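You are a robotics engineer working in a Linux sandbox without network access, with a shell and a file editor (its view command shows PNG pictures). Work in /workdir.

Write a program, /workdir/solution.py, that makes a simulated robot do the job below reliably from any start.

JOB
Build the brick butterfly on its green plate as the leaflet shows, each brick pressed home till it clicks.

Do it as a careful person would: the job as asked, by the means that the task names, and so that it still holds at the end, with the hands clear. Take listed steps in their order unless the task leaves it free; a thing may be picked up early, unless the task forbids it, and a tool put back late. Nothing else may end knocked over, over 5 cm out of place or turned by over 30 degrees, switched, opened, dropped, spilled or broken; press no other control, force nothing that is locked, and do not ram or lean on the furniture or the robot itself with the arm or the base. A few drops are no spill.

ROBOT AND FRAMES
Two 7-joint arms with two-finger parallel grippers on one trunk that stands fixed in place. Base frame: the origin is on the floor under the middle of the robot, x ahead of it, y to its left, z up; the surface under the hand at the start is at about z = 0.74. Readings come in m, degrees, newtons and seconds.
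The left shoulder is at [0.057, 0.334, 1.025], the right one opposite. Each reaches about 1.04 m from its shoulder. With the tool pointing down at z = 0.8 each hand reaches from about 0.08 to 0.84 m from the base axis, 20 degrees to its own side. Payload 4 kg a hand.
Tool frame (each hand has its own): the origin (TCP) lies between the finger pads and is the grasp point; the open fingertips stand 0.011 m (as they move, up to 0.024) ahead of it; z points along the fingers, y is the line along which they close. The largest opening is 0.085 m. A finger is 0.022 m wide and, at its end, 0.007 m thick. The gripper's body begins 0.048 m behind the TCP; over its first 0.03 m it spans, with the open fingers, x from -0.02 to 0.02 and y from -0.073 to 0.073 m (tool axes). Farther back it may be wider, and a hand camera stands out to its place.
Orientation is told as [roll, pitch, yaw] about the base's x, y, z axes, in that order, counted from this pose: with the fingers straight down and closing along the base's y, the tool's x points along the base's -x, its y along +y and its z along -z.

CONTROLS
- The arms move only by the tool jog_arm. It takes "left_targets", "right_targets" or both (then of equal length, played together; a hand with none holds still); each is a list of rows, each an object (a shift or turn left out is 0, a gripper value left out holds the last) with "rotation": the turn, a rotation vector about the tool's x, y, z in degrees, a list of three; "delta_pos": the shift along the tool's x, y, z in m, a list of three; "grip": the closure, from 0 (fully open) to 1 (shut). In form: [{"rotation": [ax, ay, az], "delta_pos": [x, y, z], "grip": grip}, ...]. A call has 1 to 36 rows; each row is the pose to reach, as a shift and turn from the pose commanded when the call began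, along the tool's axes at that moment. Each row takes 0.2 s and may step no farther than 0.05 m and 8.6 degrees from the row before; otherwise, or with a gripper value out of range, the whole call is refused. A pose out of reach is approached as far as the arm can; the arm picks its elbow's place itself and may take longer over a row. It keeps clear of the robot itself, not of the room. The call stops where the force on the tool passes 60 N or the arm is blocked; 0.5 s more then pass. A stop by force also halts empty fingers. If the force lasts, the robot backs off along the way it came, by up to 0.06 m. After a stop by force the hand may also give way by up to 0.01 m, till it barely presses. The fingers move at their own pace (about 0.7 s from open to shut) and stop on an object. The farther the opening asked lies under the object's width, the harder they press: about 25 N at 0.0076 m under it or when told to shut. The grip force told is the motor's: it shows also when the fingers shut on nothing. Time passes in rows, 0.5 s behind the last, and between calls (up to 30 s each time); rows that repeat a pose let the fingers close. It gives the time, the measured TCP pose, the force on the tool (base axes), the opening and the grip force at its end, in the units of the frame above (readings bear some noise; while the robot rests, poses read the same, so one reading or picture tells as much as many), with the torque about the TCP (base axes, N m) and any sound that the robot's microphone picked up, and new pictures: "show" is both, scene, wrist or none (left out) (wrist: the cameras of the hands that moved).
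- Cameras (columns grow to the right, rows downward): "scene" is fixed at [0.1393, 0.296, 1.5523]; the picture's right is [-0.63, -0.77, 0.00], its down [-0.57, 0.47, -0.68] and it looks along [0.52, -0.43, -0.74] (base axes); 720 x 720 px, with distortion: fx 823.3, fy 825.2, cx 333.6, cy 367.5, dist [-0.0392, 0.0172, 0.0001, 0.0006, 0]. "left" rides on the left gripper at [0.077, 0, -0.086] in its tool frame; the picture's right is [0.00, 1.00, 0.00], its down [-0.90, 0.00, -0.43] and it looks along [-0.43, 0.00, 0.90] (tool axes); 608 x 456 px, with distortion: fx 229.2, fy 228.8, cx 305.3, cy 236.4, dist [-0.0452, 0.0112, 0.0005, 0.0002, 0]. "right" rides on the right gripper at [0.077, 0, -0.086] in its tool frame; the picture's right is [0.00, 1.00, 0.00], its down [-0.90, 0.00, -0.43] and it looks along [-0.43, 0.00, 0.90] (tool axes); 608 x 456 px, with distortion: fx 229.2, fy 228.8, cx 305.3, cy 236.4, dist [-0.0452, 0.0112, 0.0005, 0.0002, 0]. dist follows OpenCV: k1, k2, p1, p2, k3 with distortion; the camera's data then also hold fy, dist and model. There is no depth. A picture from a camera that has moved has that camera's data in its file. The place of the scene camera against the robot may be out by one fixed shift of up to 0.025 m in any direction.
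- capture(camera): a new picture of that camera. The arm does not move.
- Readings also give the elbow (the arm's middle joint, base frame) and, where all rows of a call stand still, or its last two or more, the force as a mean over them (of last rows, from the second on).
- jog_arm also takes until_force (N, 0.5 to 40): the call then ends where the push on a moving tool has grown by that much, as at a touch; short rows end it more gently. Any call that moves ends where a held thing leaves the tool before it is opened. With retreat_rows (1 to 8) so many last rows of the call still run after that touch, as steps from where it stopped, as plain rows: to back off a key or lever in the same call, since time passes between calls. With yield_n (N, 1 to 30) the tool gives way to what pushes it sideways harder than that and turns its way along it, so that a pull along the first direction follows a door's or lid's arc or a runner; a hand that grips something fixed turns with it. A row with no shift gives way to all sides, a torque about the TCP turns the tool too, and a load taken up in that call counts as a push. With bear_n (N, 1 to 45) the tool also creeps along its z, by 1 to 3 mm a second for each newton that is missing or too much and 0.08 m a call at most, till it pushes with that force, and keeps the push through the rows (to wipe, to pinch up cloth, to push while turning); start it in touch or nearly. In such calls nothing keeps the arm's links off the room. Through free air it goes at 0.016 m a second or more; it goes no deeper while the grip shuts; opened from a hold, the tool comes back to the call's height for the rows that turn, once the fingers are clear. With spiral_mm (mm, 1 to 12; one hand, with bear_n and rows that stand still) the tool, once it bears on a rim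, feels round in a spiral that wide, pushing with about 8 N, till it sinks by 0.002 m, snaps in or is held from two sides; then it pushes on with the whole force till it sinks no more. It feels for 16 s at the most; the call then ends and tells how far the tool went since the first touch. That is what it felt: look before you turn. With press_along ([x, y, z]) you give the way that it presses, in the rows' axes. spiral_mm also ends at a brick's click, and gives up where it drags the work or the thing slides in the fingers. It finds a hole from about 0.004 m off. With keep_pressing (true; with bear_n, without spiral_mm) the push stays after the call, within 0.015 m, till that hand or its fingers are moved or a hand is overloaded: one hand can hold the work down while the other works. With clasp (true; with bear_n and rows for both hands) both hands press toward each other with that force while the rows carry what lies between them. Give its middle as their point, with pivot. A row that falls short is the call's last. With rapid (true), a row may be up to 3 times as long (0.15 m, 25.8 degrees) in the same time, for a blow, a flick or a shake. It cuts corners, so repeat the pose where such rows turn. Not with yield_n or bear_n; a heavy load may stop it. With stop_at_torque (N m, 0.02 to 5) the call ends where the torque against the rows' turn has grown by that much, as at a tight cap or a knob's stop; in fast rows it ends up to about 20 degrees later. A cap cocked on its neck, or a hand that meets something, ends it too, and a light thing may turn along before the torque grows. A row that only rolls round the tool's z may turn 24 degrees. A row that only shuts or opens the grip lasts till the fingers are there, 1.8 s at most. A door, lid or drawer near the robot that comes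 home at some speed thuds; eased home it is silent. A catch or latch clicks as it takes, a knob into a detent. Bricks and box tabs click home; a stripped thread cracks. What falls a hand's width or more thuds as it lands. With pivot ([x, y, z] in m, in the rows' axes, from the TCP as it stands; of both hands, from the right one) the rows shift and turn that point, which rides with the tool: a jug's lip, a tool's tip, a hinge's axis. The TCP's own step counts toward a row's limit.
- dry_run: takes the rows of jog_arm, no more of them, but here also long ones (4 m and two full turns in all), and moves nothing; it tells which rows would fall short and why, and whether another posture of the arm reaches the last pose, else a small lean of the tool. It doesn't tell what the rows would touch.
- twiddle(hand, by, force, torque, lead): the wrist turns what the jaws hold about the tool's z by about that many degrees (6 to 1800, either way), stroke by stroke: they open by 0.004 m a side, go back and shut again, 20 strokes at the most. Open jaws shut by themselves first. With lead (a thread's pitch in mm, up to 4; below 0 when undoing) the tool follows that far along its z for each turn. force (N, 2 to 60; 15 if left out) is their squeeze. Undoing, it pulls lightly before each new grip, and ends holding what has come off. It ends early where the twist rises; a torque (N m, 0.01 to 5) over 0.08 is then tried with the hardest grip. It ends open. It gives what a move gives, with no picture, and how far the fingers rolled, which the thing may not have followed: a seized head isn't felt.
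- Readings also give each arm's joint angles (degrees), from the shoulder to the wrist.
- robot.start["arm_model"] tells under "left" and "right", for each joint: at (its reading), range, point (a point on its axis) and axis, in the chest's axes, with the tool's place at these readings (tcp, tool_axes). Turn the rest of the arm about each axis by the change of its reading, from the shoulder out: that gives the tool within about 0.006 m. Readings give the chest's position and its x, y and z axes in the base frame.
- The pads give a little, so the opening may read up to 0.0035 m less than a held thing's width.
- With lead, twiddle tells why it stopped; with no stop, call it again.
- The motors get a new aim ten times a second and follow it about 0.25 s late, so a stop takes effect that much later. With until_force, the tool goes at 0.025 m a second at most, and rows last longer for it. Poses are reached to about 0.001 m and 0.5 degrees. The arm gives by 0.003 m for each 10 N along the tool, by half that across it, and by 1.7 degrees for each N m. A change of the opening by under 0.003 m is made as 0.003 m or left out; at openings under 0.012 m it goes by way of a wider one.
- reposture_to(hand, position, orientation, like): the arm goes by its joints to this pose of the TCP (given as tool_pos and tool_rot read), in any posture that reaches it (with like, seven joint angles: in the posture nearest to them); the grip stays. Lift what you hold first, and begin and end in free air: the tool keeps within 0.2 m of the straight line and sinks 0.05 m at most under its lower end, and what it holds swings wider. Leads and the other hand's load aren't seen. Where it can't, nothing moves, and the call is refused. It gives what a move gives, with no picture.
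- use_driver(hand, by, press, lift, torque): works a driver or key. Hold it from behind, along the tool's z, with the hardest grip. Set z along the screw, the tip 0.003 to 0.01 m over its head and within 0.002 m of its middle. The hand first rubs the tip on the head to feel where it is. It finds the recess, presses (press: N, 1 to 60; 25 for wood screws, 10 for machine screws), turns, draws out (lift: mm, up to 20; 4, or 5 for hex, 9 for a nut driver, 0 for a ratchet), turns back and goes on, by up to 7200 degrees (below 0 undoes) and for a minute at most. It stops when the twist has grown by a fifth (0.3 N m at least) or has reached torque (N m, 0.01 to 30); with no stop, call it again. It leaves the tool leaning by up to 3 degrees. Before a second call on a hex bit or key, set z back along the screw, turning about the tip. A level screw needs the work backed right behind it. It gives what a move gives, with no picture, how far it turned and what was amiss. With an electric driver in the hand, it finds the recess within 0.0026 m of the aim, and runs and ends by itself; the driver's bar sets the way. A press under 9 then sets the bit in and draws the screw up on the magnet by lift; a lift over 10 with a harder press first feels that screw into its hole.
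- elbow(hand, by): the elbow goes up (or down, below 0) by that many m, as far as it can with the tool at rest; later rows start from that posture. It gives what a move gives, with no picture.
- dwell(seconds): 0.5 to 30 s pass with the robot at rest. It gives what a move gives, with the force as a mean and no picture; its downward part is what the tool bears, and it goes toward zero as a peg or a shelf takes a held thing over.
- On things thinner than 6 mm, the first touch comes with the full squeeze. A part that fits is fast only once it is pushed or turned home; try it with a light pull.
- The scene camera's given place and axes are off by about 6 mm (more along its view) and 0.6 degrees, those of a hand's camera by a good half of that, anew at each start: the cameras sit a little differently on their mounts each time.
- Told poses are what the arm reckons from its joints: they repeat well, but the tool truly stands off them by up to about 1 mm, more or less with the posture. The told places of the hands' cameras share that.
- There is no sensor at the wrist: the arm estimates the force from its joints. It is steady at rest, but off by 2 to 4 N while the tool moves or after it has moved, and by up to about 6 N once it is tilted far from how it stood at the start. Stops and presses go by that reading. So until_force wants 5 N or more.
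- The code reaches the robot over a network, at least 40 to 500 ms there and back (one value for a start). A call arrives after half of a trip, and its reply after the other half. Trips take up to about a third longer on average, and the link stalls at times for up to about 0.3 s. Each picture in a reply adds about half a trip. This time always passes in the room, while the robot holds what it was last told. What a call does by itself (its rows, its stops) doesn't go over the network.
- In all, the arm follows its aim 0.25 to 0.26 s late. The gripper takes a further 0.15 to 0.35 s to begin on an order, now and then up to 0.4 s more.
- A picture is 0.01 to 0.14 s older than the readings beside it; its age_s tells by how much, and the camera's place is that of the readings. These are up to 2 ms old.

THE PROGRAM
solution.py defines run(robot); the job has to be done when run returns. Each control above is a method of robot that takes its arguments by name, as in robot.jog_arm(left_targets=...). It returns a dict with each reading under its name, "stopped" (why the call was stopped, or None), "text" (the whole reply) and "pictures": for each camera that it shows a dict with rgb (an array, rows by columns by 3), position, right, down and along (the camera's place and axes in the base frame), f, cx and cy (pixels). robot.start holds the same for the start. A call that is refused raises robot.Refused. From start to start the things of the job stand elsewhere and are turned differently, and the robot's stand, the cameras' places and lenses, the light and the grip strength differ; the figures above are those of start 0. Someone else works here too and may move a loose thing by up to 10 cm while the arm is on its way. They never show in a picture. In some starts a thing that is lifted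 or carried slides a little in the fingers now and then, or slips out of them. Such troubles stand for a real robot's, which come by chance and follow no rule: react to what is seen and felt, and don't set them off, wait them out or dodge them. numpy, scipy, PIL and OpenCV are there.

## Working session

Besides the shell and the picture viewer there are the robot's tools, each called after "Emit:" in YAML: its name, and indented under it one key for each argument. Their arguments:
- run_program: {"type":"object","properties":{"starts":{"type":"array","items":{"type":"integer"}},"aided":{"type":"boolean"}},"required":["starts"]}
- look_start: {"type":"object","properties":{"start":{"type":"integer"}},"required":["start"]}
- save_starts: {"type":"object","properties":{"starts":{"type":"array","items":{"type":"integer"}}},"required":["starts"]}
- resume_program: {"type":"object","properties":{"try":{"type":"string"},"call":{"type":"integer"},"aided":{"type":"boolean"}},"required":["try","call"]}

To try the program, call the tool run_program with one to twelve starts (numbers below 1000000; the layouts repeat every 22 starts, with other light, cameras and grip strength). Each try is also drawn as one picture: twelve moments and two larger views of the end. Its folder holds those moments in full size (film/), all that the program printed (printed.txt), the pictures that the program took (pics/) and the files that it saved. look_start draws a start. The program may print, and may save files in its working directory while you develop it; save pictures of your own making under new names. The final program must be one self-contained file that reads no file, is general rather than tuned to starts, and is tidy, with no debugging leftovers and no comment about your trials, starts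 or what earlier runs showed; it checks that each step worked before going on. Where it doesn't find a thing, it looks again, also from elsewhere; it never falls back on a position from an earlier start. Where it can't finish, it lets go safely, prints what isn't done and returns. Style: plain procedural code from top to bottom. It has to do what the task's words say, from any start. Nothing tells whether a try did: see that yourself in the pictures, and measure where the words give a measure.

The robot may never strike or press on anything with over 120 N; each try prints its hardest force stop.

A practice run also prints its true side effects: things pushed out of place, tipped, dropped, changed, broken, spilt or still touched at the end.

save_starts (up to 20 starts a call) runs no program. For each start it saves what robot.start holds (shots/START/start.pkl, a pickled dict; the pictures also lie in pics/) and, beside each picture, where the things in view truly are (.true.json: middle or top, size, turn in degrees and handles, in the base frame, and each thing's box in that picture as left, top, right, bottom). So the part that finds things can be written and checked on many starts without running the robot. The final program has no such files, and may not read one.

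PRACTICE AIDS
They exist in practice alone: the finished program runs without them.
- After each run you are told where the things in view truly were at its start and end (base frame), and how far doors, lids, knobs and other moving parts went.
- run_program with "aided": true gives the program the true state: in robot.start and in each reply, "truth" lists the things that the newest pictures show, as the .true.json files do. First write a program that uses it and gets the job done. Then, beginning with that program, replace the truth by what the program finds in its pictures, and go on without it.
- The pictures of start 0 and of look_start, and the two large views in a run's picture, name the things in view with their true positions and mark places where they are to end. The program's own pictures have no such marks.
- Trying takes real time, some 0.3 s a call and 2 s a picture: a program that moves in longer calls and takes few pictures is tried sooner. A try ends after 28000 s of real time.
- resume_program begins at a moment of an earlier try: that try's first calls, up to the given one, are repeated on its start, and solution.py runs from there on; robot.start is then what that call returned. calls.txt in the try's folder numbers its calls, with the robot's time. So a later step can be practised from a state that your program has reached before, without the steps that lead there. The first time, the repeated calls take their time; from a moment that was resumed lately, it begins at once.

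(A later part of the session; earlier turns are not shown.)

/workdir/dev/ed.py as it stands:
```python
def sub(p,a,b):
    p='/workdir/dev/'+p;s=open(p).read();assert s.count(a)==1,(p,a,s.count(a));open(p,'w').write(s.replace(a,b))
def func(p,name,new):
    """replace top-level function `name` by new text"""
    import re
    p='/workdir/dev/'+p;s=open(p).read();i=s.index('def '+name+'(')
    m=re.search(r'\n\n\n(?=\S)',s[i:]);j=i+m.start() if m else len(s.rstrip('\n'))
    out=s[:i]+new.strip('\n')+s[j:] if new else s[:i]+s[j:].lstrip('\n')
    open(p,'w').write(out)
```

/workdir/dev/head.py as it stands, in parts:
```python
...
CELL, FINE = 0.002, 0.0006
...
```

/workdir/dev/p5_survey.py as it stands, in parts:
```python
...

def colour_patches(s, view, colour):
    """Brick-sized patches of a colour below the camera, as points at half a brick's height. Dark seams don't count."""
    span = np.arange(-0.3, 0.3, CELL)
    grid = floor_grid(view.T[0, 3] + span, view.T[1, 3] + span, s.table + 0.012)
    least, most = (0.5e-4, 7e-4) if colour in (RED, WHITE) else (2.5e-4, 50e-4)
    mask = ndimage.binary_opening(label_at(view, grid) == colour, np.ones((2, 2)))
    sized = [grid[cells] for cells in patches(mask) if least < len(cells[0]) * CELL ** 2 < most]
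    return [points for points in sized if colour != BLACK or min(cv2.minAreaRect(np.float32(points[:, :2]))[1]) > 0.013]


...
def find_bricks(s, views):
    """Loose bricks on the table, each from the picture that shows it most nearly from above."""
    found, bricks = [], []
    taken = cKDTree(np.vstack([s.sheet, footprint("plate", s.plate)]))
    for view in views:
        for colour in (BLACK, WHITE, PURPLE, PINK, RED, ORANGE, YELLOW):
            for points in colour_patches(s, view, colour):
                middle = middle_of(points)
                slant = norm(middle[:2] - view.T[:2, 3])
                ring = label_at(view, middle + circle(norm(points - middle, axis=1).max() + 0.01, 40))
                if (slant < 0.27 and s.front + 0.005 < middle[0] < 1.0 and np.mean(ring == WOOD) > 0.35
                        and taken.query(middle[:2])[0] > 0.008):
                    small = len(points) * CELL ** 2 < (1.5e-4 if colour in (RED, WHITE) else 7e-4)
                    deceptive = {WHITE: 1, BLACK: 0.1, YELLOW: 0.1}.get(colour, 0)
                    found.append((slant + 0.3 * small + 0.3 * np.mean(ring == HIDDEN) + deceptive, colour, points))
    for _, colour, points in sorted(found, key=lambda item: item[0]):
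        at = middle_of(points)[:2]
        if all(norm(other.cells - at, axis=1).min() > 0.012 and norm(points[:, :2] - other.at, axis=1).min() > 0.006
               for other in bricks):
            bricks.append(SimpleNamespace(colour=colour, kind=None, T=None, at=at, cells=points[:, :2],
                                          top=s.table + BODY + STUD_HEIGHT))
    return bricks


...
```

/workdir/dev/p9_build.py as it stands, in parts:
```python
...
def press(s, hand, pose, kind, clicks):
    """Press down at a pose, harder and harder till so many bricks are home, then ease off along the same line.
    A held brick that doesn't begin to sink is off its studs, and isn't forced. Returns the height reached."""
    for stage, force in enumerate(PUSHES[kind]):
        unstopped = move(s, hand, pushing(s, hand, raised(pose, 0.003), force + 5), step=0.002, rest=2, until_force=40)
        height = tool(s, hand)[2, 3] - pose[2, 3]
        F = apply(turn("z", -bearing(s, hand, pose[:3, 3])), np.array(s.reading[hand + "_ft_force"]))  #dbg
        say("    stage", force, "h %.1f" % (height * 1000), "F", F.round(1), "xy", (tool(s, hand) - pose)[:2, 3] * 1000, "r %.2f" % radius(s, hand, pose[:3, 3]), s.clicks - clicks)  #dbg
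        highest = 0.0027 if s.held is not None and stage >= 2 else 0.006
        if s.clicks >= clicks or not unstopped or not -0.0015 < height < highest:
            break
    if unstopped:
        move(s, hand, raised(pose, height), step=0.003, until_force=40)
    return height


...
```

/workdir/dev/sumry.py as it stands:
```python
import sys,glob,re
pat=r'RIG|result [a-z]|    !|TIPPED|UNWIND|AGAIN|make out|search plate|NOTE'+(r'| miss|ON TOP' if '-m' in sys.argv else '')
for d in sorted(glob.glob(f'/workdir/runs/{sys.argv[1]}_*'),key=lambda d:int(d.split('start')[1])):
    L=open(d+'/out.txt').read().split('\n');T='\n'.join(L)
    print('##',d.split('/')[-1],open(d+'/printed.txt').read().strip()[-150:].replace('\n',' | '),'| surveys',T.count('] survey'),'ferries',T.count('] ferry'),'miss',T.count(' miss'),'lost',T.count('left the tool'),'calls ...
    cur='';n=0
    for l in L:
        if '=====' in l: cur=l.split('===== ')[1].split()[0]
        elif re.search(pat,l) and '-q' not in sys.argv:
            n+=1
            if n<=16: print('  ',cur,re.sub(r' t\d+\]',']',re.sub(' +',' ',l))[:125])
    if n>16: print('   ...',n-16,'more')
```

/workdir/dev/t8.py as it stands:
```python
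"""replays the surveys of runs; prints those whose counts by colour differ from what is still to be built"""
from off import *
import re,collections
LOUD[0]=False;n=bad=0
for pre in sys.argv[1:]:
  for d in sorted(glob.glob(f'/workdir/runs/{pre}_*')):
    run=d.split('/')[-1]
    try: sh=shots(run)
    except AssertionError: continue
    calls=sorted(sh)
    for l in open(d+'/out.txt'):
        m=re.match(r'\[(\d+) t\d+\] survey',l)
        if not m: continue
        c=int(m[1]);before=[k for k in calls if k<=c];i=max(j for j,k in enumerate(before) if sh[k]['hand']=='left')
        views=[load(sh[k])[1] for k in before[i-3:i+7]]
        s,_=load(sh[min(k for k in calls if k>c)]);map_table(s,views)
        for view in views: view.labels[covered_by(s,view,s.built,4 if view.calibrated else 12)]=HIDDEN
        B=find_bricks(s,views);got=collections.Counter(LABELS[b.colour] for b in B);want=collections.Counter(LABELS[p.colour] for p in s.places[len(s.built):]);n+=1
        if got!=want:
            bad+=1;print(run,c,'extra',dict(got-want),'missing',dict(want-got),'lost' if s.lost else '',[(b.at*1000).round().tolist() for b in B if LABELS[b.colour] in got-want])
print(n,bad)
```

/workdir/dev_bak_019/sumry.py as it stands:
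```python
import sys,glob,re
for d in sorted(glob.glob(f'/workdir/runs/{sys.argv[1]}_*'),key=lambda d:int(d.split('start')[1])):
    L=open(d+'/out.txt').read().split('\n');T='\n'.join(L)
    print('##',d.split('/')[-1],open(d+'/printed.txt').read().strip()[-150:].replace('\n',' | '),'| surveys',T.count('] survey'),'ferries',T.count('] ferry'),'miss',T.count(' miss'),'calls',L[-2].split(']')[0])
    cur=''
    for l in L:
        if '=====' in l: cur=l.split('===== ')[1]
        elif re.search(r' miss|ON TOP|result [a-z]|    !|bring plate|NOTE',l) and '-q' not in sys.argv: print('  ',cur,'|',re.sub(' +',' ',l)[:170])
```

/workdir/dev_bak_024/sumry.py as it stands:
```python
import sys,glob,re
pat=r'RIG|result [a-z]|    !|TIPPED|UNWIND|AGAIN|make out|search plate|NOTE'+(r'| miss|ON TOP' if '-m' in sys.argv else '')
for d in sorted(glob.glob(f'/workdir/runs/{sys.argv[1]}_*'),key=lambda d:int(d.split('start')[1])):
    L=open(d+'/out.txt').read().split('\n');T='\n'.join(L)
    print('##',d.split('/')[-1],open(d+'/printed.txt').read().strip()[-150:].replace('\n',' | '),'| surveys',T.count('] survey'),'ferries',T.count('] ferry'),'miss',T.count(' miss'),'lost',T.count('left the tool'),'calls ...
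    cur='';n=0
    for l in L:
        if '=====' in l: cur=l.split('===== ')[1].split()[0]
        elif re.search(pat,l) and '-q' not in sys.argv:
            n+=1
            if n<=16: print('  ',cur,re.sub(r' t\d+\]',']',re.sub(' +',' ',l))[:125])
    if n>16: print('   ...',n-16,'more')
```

View /workdir/v/a.png

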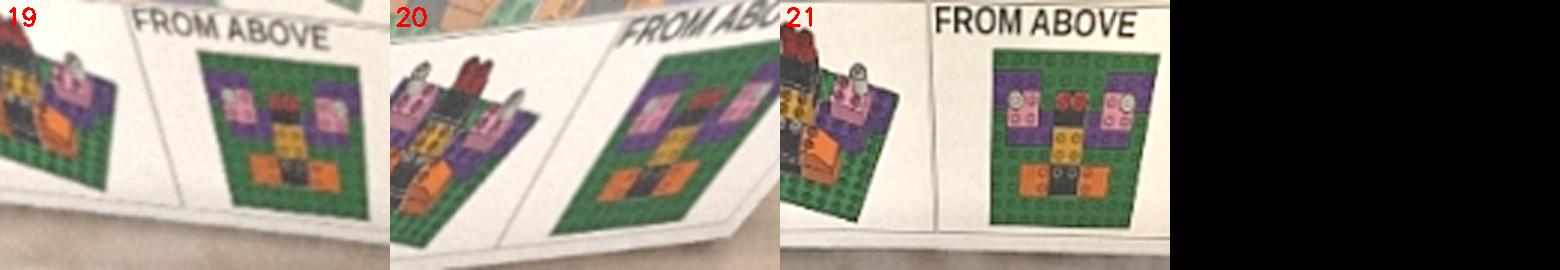

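```bash
cd /workdir && cat > dev/clk.py <<'E'
import sys,glob,re,collections,numpy as np
C=collections.defaultdict(list)
for run in sys.argv[1:]:
  for d in sorted(glob.glob(f'/workdir/runs/{run}_*')):
    for part in open(d+'/out.txt').read().split('===== ')[1:]:
        L=part.split('\n');kind=L[0].split()[-1]
        for i,l in enumerate(L):
            m=re.search(r'stage (\d+) h (\S+) F \[(.*?)\] xy \[(.*?)\] r \S+ (-?\d+)',l)
            if m and m[5]=='0':
                pop=any('pop' in x for x in L[i+1:i+4]);C[kind,int(m[1])].append((float(m[2]),float(m[3].split()[2]),pop))
                if pop: print(d.split('/')[-1],L[0],l[:110], [x.split(']')[0] for x in L[i+1:i+4] if 'pop' in x])
for k in sorted(C): a=np.array(C[k]);print(k,len(a),'h',np.percentile(a[:,0],[10,50,90]).round(1),'F',np.percentile(a[:,1],[10,50,90]).round(1),'pops',int(a[:,2].sum()))
E
python dev/clk.py 023 024 025
```

```text
024_start40 13 yellow 2x2 [611 t1208]     stage 12 h 0.3 F [-0.6 -1.  11.1] xy [-0.4   0.18] r 0.63 0 ['[613 t1211']
025_start70 16 white round [668 t1505]     stage 5 h -0.3 F [ 0.2 -0.1  8.4] xy [-0.31  0.12] r 0.63 0 ['[670 t1508']
025_start70 17 black slope [706 t1584]     stage 12 h 0.0 F [-1.  -1.4 12.7] xy [-0.04  0.05] r 0.65 0 ['[708 t1588']
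025_start74 18 red round [769 t1489]     stage 1 h 0.6 F [1.6 1.1 2.5] xy [-0.34  0.16] r 0.68 0 ['[770 t1490']
025_start74 18 red round [775 t1499]     stage 1 h 0.4 F [1.4 0.1 2.1] xy [-0.57 -0.71] r 0.68 0 ['[776 t1500']
025_start76 14 black 2x2 [535 t1194]     stage 12 h 0.0 F [-0.2 -0.2  9.9] xy [0.2  0.35] r 0.65 0 ['[537 t1197']
('2x2', 2) 1 h [0.5 0.5 0.5] F [4.8 4.8 4.8] pops 0
('2x2', 12) 168 h [-0.1  0.3  0.6] F [ 9.7 11.2 13.3] pops 2
('2x2', 18) 6 h [-1.2  0.3  0.5] F [12.  14.2 18.5] pops 0
('2x2', 24) 1 h [0.7 0.7 0.7] F [19.6 19.6 19.6] pops 0
('2x3', 18) 114 h [-0.2  0.3  0.5] F [14.2 15.8 18.3] pops 0
('2x3', 24) 50 h [-0.2  0.3  0.6] F [17.4 20.3 22.7] pops 0
('2x3', 30) 5 h [-0.2  0.   0.2] F [21.8 24.1 25.3] pops 0
('2x3', 36) 4 h [-0.2  0.   0.1] F [27.6 29.  33.1] pops 0
('round', 1) 31 h [0.1 0.4 0.8] F [2.1 3.2 5. ] pops 2
('round', 5) 85 h [-0.2  0.2  0.5] F [4.  5.5 7.1] pops 1
('slope', 12) 91 h [-0.1  0.3  0.6] F [10.  11.8 13.1] pops 1
('slope', 18) 14 h [-2.2 -0.2  0.8] F [14.5 16.6 18.8] pops 0
('slope', 24) 5 h [-0.3  0.   0.3] F [20.6 21.4 24.9] pops 0
('slope', 30) 6 h [-0.8  0.   0.2] F [25.2 26.9 27.8] pops 0
```

```bash
cd /workdir/dev && python - <<'E'
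from ed import *
sub('p9_build.py','''        if s.clicks >= clicks or not unstopped or''','''        if stage > 0 and s.clicks >= clicks or not unstopped or''')
sub('p5_survey.py','''def colour_patches(s, view, colour):''','''def colour_patches(s, view, colour, extent):''')
sub('p5_survey.py','''    span = np.arange(-0.3, 0.3, CELL)
''','''    span = np.arange(-extent, extent, CELL)
''')
sub('p5_survey.py','''    """Loose bricks on the table, each from the picture that shows it most nearly from above."""
    found, bricks = [], []
''','''    """Loose bricks on the table, each from the picture that shows it most nearly from above.
    The longer a brick has been missed, the farther out the pictures are searched."""
    found, bricks, extent = [], [], 0.27 + 0.03 * s.searches
''')
sub('p5_survey.py','colour_patches(s, view, colour):','colour_patches(s, view, colour, extent + 0.03):')
sub('p5_survey.py','slant < 0.27 and','slant < extent and')
E
cat > b_left.py <<'E'
# practice rig: the left hand builds
real_survey=survey
def survey(s):
    s.builder='left'
    return real_survey(s)
E
sed -i 's/s,_=load(sh\[min(k for k in calls if k>c)\]);/s,_=load(sh[min(k for k in calls if k>c)]);s.searches=int(os.environ.get("S",0));/; s/^import re,collections/import re,collections,os/' t8.py
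python build.py with b_left.py; (S=4 python t8.py 025 > /tmp/t8.txt 2>&1 &)
```

```text
1772 lines
```

Emit:
run_program:
  starts: [10,19,21]
  aided: true

```text
start 10: the program ran to its end; ended at 1876 s after 872 calls; force stops 0; side effects: none; picture: runs/026_start10/film.png
truly, at the start (base frame, m): green base plate middle [0.743, -0.084, 0.745], turned -106.0 degrees; black two-by-three brick middle [0.855, 0.069, 0.752], turned 24.0 degrees; black two-by-three brick middle [0.619, -0.271, 0.752], turned -95.0 degrees; purple two-by-three brick middle [0.556, 0.101, 0.752], turned 71.0 degrees; purple two-by-three brick middle [0.847, 0.208, 0.752], turned -15.0 degrees; orange two-by-two brick middle [0.68, -0.552, 0.752], turned -142.0 degrees; orange two-by-two brick middle [0.877, -0.269, 0.752], turned 0.0 degrees; purple two-by-three brick middle [0.774, -0.425, 0.752], turned 11.0 degrees; purple two-by-three brick middle [0.709, 0.094, 0.752], turned 68.0 degrees; orange two-by-two sloped brick middle [0.605, -0.072, 0.752], turned 175.0 degrees; orange two-by-two sloped brick middle [0.756, 0.302, 0.752], turned -71.0 degrees; pink two-by-two brick middle [0.682, -0.49, 0.752], turned -45.0 degrees; pink two-by-two brick middle [0.575, 0.194, 0.752], turned 80.0 degrees; black two-by-two sloped brick middle [0.522, -0.316, 0.752], turned 169.0 degrees; yellow two-by-two brick middle [0.711, -0.281, 0.752], turned -87.0 degrees; black two-by-two brick middle [0.655, 0.311, 0.752], turned 126.0 degrees
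truly, at the end (base frame, m): green base plate middle [0.605, 0.024, 0.745], turned -109.0 degrees; black two-by-three brick middle [0.582, 0.032, 0.758], turned -19.0 degrees; purple two-by-three brick middle [0.607, -0.019, 0.758], turned -109.0 degrees; purple two-by-three brick middle [0.668, 0.062, 0.758], turned -109.0 degrees; orange two-by-two brick middle [0.564, 0.004, 0.758], turned 161.0 degrees; orange two-by-two brick middle [0.584, 0.065, 0.758], turned -19.0 degrees; purple two-by-three brick middle [0.632, -0.044, 0.758], turned 71.0 degrees; purple two-by-three brick middle [0.632, 0.057, 0.758], turned 71.0 degrees; orange two-by-two sloped brick middle [0.584, 0.065, 0.777], turned 71.0 degrees; orange two-by-two sloped brick middle [0.564, 0.004, 0.777], turned -109.0 degrees; pink two-by-two brick middle [0.62, -0.031, 0.777], turned 71.0 degrees; pink two-by-two brick middle [0.65, 0.06, 0.777], turned 71.0 degrees; black two-by-two sloped brick middle [0.574, 0.035, 0.777], turned 161.0 degrees; yellow two-by-two brick middle [0.605, 0.024, 0.777], turned -19.0 degrees; black two-by-two brick middle [0.635, 0.014, 0.777], turned 72.0 degrees; white round brick middle [0.625, -0.041, 0.797], turned -83.0 degrees
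The butterfly is built.

start 19: the program ran to its end; ended at 2430 s after 932 calls; force stops 0; side effects: none; picture: runs/026_start19/film.png
truly, at the start (base frame, m): green base plate middle [0.703, -0.122, 0.745], turned -170.0 degrees; black two-by-three brick middle [0.616, 0.152, 0.752], turned 106.0 degrees; black two-by-three brick middle [0.729, -0.351, 0.752], turned 129.0 degrees; purple two-by-three brick middle [0.73, 0.11, 0.752], turned -113.0 degrees; purple two-by-three brick middle [0.636, 0.023, 0.752], turned 162.0 degrees; orange two-by-two brick middle [0.784, -0.253, 0.752], turned 161.0 degrees; orange two-by-two brick middle [0.664, -0.295, 0.752], turned 23.0 degrees; purple two-by-three brick middle [0.57, -0.034, 0.752], turned 80.0 degrees; purple two-by-three brick middle [0.845, 0.246, 0.752], turned -43.0 degrees; orange two-by-two sloped brick middle [0.568, -0.195, 0.752], turned -35.0 degrees; orange two-by-two sloped brick middle [0.831, 0.009, 0.752], turned -26.0 degrees; pink two-by-two brick middle [0.645, -0.38, 0.752], turned -100.0 degrees; pink two-by-two brick middle [0.775, 0.407, 0.752], turned 30.0 degrees; black two-by-two sloped brick middle [0.559, -0.511, 0.752], turned 6.0 degrees; yellow two-by-two brick middle [0.594, -0.614, 0.752], turned -170.0 degrees; black two-by-two brick middle [0.572, 0.268, 0.752], turned 55.0 degrees
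truly, at the end (base frame, m): green base plate middle [0.81, -0.124, 0.745], turned -172.0 degrees; black two-by-three brick middle [0.528, 0.173, 0.752], turned 71.0 degrees; black two-by-three brick middle [0.729, -0.351, 0.752], turned 129.0 degrees; purple two-by-three brick middle [0.748, 0.324, 0.752], turned -109.0 degrees; purple two-by-three brick middle [0.671, 0.276, 0.752], turned 175.0 degrees; orange two-by-two brick middle [0.784, -0.253, 0.752], turned 161.0 degrees; orange two-by-two brick middle [0.664, -0.295, 0.752], turned 23.0 degrees; purple two-by-three brick middle [0.736, 0.212, 0.752], turned 80.0 degrees; purple two-by-three brick middle [0.845, 0.246, 0.752], turned -43.0 degrees; orange two-by-two sloped brick middle [0.568, -0.195, 0.752], turned -35.0 degrees; orange two-by-two sloped brick middle [0.677, 0.347, 0.752], turned -28.0 degrees; pink two-by-two brick middle [0.645, -0.38, 0.752], turned -100.0 degrees; pink two-by-two brick middle [0.775, 0.407, 0.752], turned 30.0 degrees; black two-by-two sloped brick middle [0.559, -0.511, 0.752], turned 6.0 degrees; yellow two-by-two brick middle [0.594, -0.614, 0.752], turned -170.0 degrees; black two-by-two brick middle [0.572, 0.268, 0.752], turned 55.0 degrees
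Not done: 20 bricks are still missing, because a brick couldn't be picked up or didn't go home.

start 21: the program ran to its end; ended at 1766 s after 893 calls; force stops 2, the hardest at 60 N; side effects: none; picture: runs/026_start21/film.png
truly, at the start (base frame, m): green base plate middle [0.678, -0.14, 0.745], turned 57.0 degrees; black two-by-three brick middle [0.564, 0.289, 0.752], turned 134.0 degrees; black two-by-three brick middle [0.655, 0.096, 0.752], turned 39.0 degrees; purple two-by-three brick middle [0.734, 0.301, 0.752], turned 61.0 degrees; purple two-by-three brick middle [0.576, 0.095, 0.752], turned 33.0 degrees; orange two-by-two brick middle [0.868, -0.218, 0.752], turned 101.0 degrees; orange two-by-two brick middle [0.736, -0.399, 0.752], turned 97.0 degrees; purple two-by-three brick middle [0.82, -0.434, 0.752], turned -88.0 degrees; purple two-by-three brick middle [0.717, 0.182, 0.752], turned -85.0 degrees; orange two-by-two sloped brick middle [0.638, -0.391, 0.752], turned 138.0 degrees; orange two-by-two sloped brick middle [0.836, 0.083, 0.752], turned -19.0 degrees; pink two-by-two brick middle [0.674, -0.63, 0.752], turned 113.0 degrees; pink two-by-two brick middle [0.601, 0.219, 0.752], turned 38.0 degrees; black two-by-two sloped brick middle [0.538, -0.396, 0.752], turned 65.0 degrees; yellow two-by-two brick middle [0.75, 0.058, 0.752], turned 136.0 degrees; black two-by-two brick middle [0.527, -0.142, 0.752], turned 176.0 degrees
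truly, at the end (base frame, m): green base plate middle [0.625, 0.072, 0.745], turned 49.0 degrees; black two-by-three brick middle [0.643, 0.056, 0.758], turned 139.0 degrees; purple two-by-three brick middle [0.698, 0.082, 0.758], turned 49.0 degrees; purple two-by-three brick middle [0.663, 0.091, 0.758], turned 49.0 degrees; orange two-by-two brick middle [0.58, 0.069, 0.758], turned -131.0 degrees; purple two-by-three brick middle [0.624, -0.002, 0.758], turned -132.0 degrees; purple two-by-three brick middle [0.611, 0.031, 0.758], turned 49.0 degrees; orange two-by-two sloped brick middle [0.58, 0.069, 0.777], turned -131.0 degrees; orange two-by-two sloped brick middle [0.622, 0.117, 0.777], turned 48.0 degrees; pink two-by-two brick middle [0.681, 0.087, 0.777], turned 139.0 degrees; pink two-by-two brick middle [0.617, 0.015, 0.777], turned 48.0 degrees; black two-by-two sloped brick middle [0.649, 0.051, 0.797], turned 138.0 degrees; yellow two-by-two brick middle [0.625, 0.072, 0.777], turned 139.0 degrees; black two-by-two brick middle [0.649, 0.051, 0.777], turned 138.0 degrees; white round brick middle [0.692, 0.087, 0.797], turned 93.0 degrees; white round brick middle [0.618, 0.003, 0.797], turned -69.0 degrees
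The butterfly is built.
```

```bash
cd /workdir && grep -v 'identify\|held free' runs/026_start19/out.txt | cut -c1-170 | head -60; echo; python dev/sumry.py 026 | cut -c1-170 | sed -n '/start21/,$p'; cut -c1-200 /tmp/t8.txt
```

```text
[27 t64]   plate [ 698.79 -126.13  744.28    0.      0.17    9.54] share 0.92 wrong 0
[27 t64] survey 20 front 0.4920000000000001 purple 726,106 red 670,100 orange 664,-292 red 551,362 orange 567,-192 pink 644,-378 purple 569,-31 purple 634,16 orange 784,-
[29 t74] touch 0.0
[32 t81]   plate [ 702.16 -126.34  745.24   -0.07   -0.2     9.62] share 0.87 wrong 0
[34 t87]   plate [ 700.04 -125.43  744.66   -0.27    0.21    9.57] share 0.98 wrong 0
[36 t91]   plate [ 699.74 -125.01  745.1    -0.25    0.18    9.58] share 0.99 wrong 0
[38 t97]   plate [ 701.3  -123.35  744.52   -0.08    0.26    9.58] share 0.76 wrong 0
[38 t97] calibration left [-1.07 -3.39  3.89] [-0.1  -0.07 -0.41] worst 0.6242449268641161
[38 t97] ===== 0 black 2x3
[38 t97] clear the way [-0.1   0.16] 5
[40 t103] clear the way [-0.1   0.16] 5
[40 t103] ferry black 2x3 [0.62 0.15]  ('left', '-0', '0.064 0.00')
[43 t113]   pick left [615.1  149.03 763.7  180.     0.    16.23] short -0.0 width 0.0477 of 0.0475 23.7
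[46 t120]   put down [527.   172.   763.7  180.     0.   -19.29] lean -0 short 0.1
[49 t125] clear the way [-0.1   0.16] 4
[51 t128] clear the way [-0.1   0.16] 4
[51 t128] ferry red round [0.67 0.1 ]  ('left', '-0', '0.031 0.00')
[54 t136]   pick left [673.96 100.76 766.5  180.     0.   -20.  ] short -0.5 width 0.0157 of 0.0154 23.8
[57 t144]   put down [671.   172.   766.   180.     0.   -14.95] lean -0 short 0.1
[59 t147] clear the way [-0.1   0.16] 3
[61 t151] clear the way [-0.1   0.16] 3
[61 t151] ferry purple 2x3 [ 0.57 -0.04]  ('left', '0', '0.064 0.00')
[64 t160]   pick left [568.81 -36.84 763.7  180.     0.   -10.11] short -0.7 width 0.0477 of 0.0475 23.6
[67 t170]   put down [735.   212.   763.   180.     0.   -10.31] lean 0 short 0.9
[69 t173] clear the way [-0.1   0.16] 2
[71 t177] clear the way [-0.1   0.16] 2
[71 t177] ferry purple 2x3 [0.64 0.02]  ('left', '0', '0.048 0.00')
[74 t185]   pick left [635.76  19.78 765.82 180.     0.   -17.7 ] short -0.1 width 0.0317 of 0.0315 24.2
[77 t194]   put down [671.   276.   765.7  180.     0.    -5.47] lean 0 short 0.9
[79 t198] clear the way [-0.1   0.16] 1
[81 t202] clear the way [-0.1   0.16] 1
[81 t202] ferry white round [ 0.55 -0.12]  ('left', '0', '0.031 0.00')
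[84 t211]   pick left [ 550.15 -116.84  766.5   180.      0.    -40.  ] short -0.6 width 0.0157 of 0.0154 23.9
[87 t218]   put down [ 527.  -156.   765.9  180.     0.   -46.6] lean 0 short 0.1
[91 t225]   plate [ 788.35 -125.93  739.58    0.05    0.3     9.16] share 0.74 wrong 0
[115 t281]   plate [ 788.67 -126.01  739.4     0.11    0.16    9.18] share 0.81 wrong 0
[115 t281] survey 22 front 0.4960000000000001 purple 729,107 purple 670,273 orange 662,-293 red 553,363 orange 568,-192 pink 643,-379 purple 737,208 red 670,171 orange 78
[115 t281] clear the way [-0.19  0.16] 2
[117 t287] clear the way [-0.19  0.16] 2
[117 t287] ferry purple 2x3 [0.73 0.11]  ('left', '15', '0.064 0.28')
[120 t295]   pick left [726.53 108.71 765.83 180.   -15.   -23.01] short -0.0 width 0.0477 of 0.0475 23.7
[123 t304]   put down [744.14 324.18 765.8  180.   -15.   -18.92] lean 15 short 0.5
[125 t307] clear the way [-0.19  0.16] 1
[127 t312] clear the way [-0.19  0.16] 1
[127 t312] ferry orange slope [0.83 0.01]  ('left', '25', '0.048 0.51')
[130 t321]   pick left [825.17   8.74 768.29 180.   -25.   -26.4 ] short -0.2 width 0.0317 of 0.0315 24.0
[133 t331]   put down [671.9  348.9  768.1  180.   -25.   -28.78] lean 25 short -1.5
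[137 t340]   plate [ 788.6  -126.05  739.32    0.13    0.18    9.18] share 0.80 wrong 0
[146 t368]   plate [ 773.87 -124.88  739.58    0.26   -0.08    0.43] share 0.20 wrong 1
[146 t368]   plate [ 771.06 -122.34  740.28   -0.08    0.03   88.62] share 0.20 wrong 3
[146 t368]   plate [ 780.46 -113.1   739.91    0.1    -0.01  -88.01] share 0.23 wrong 1
[146 t368]   plate [ 775.34 -124.53  740.06    0.     -0.09 -177.18] share 0.22 wrong 0
[148 t375]   plate [ 785.14 -114.48  740.1     0.07   -0.06   -1.12] share 0.23 wrong 9
[148 t375]   plate [ 780.16 -125.67  740.01    0.08    0.14   88.74] share 0.21 wrong 1
[148 t375]   plate [ 778.28 -124.64  739.77   -0.16    0.04  -91.14] share 0.21 wrong 1
[148 t375]   plate [ 772.51 -127.52  739.9    -0.07   -0.01  179.05] share 0.20 wrong 4
[172 t431]   plate [ 790.23 -125.68  739.49    0.12    0.16    9.21] share 0.82 wrong 0
[172 t431] survey 21 front 0.4940000000000001 red 552,363 orange 676,345 purple 749,321 orange 663,-293 purple 670,273 red 671,170 orange 568,-191 orange 785,-250 pink 77
[174 t435]   plate [ 790.01 -125.58  739.19    0.11    0.2     9.2 ] share 0.80 wrong 0
[181 t460]   plate [ 779.4  -129.03  739.88   -0.13    0.05    4.79] share 0.23 wrong 0

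## 026_start21 The butterfly is built. | surveys 2 ferries 19 miss 7 lost 0 calls [893 t1765
   5 [306] make out orange
   5 [362] result askew
   7 [421] make out purple | 2x3 [ 818. -435. 753.] up [-0.02 0.02 1. ] sc 60.1 sh 0.60 | 2x3 [ 818. -435. 753.] up [-0.02 0.01 1.
   8 [477] result askew
   10 [550] result askew
   10 [566] ! right stops so far: 1, the hardest at 60 N | stopped in row 11 (right hand): the force on the tool passed its limit a
   10 [567] ! right stops so far: 1, the hardest at 60 N off 1.1
   10 [567] UNWIND right [-6.1, 28.0, 43.4, 90.7, -35.4, 48.2, 36.0]
   10 [568] ! right stops so far: 1, the hardest at 60 N off 237.4
   10 [569] ! right stops so far: 2, the hardest at 60 N | stopped in row 15 (right hand): the force on the tool passed its limit a
   10 [569] make out pink | 2x2 [ 672. -630. 753.] up [-0. 0.01 1. ] sc 46.5 sh 0.66 | 2x2 [ 672. -630. 753.] up [0. 0.01 1. ] sc 4
   10 [570] ! right stops so far: 2, the hardest at 60 N off 0.7
   10 [571] ! right stops so far: 2, the hardest at 60 N off 0.4
   10 [572] ! right stops so far: 2, the hardest at 60 N off 0.9
   10 [573] ! right stops so far: 2, the hardest at 60 N off 0.7
   10 [574] ! right stops so far: 2, the hardest at 60 N off 1.6
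   ... 259 more
025_start68 26 extra {'black': 1} missing {}  [[679.0, 292.0], [595.0, -349.0], [610.0, -509.0], [753.0, -396.0], [832.0, -141.0], [811.0, -129.0]]
025_start70 154 extra {} missing {'black': 1} lost []
025_start71 188 extra {} missing {'purple': 1} lost []
025_start80 830 extra {'black': 1} missing {} lost [[848.0, 647.0]]
30 4
```

```bash
cd /workdir && ls && wc -l dev/*.py
```

```text
dev
dev_bak_019
dev_bak_024
pics
runs
shots
solution.py
start0
v
    34 dev/b_data.py
     5 dev/b_left.py
     9 dev/b_lost.py
    21 dev/b_rig.py
    27 dev/build.py
    27 dev/c1.py
    23 dev/c2.py
    12 dev/clk.py
     8 dev/data.py
     9 dev/ed.py
    11 dev/ends.py
    69 dev/ex.py
    12 dev/geo.py
    79 dev/head.py
    17 dev/heldstat.py
    20 dev/leaf.py
    21 dev/leaf2.py
    24 dev/mv.py
    51 dev/off.py
    43 dev/p1_geo.py
    97 dev/p2_see.py
   160 dev/p3_fit.py
   175 dev/p4_move.py
    81 dev/p5_survey.py
   263 dev/p6_find.py
   202 dev/p7_stray.py
   322 dev/p8_handle.py
   296 dev/p9_build.py
    19 dev/pstat.py
    27 dev/rec.py
    27 dev/samp.py
    10 dev/sounds.py
    12 dev/sumry.py
    29 dev/t1.py
    28 dev/t2.py
     6 dev/t3.py
    16 dev/t4.py
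    12 dev/t5.py
    15 dev/t6.py
     8 dev/t7.py
    21 dev/t8.py
    15 dev/tries.py
    12 dev/v1.py
     8 dev/v2.py
    93 dev/vis0.py
    19 dev/x1.py
    26 dev/x2.py
  2521 total
```

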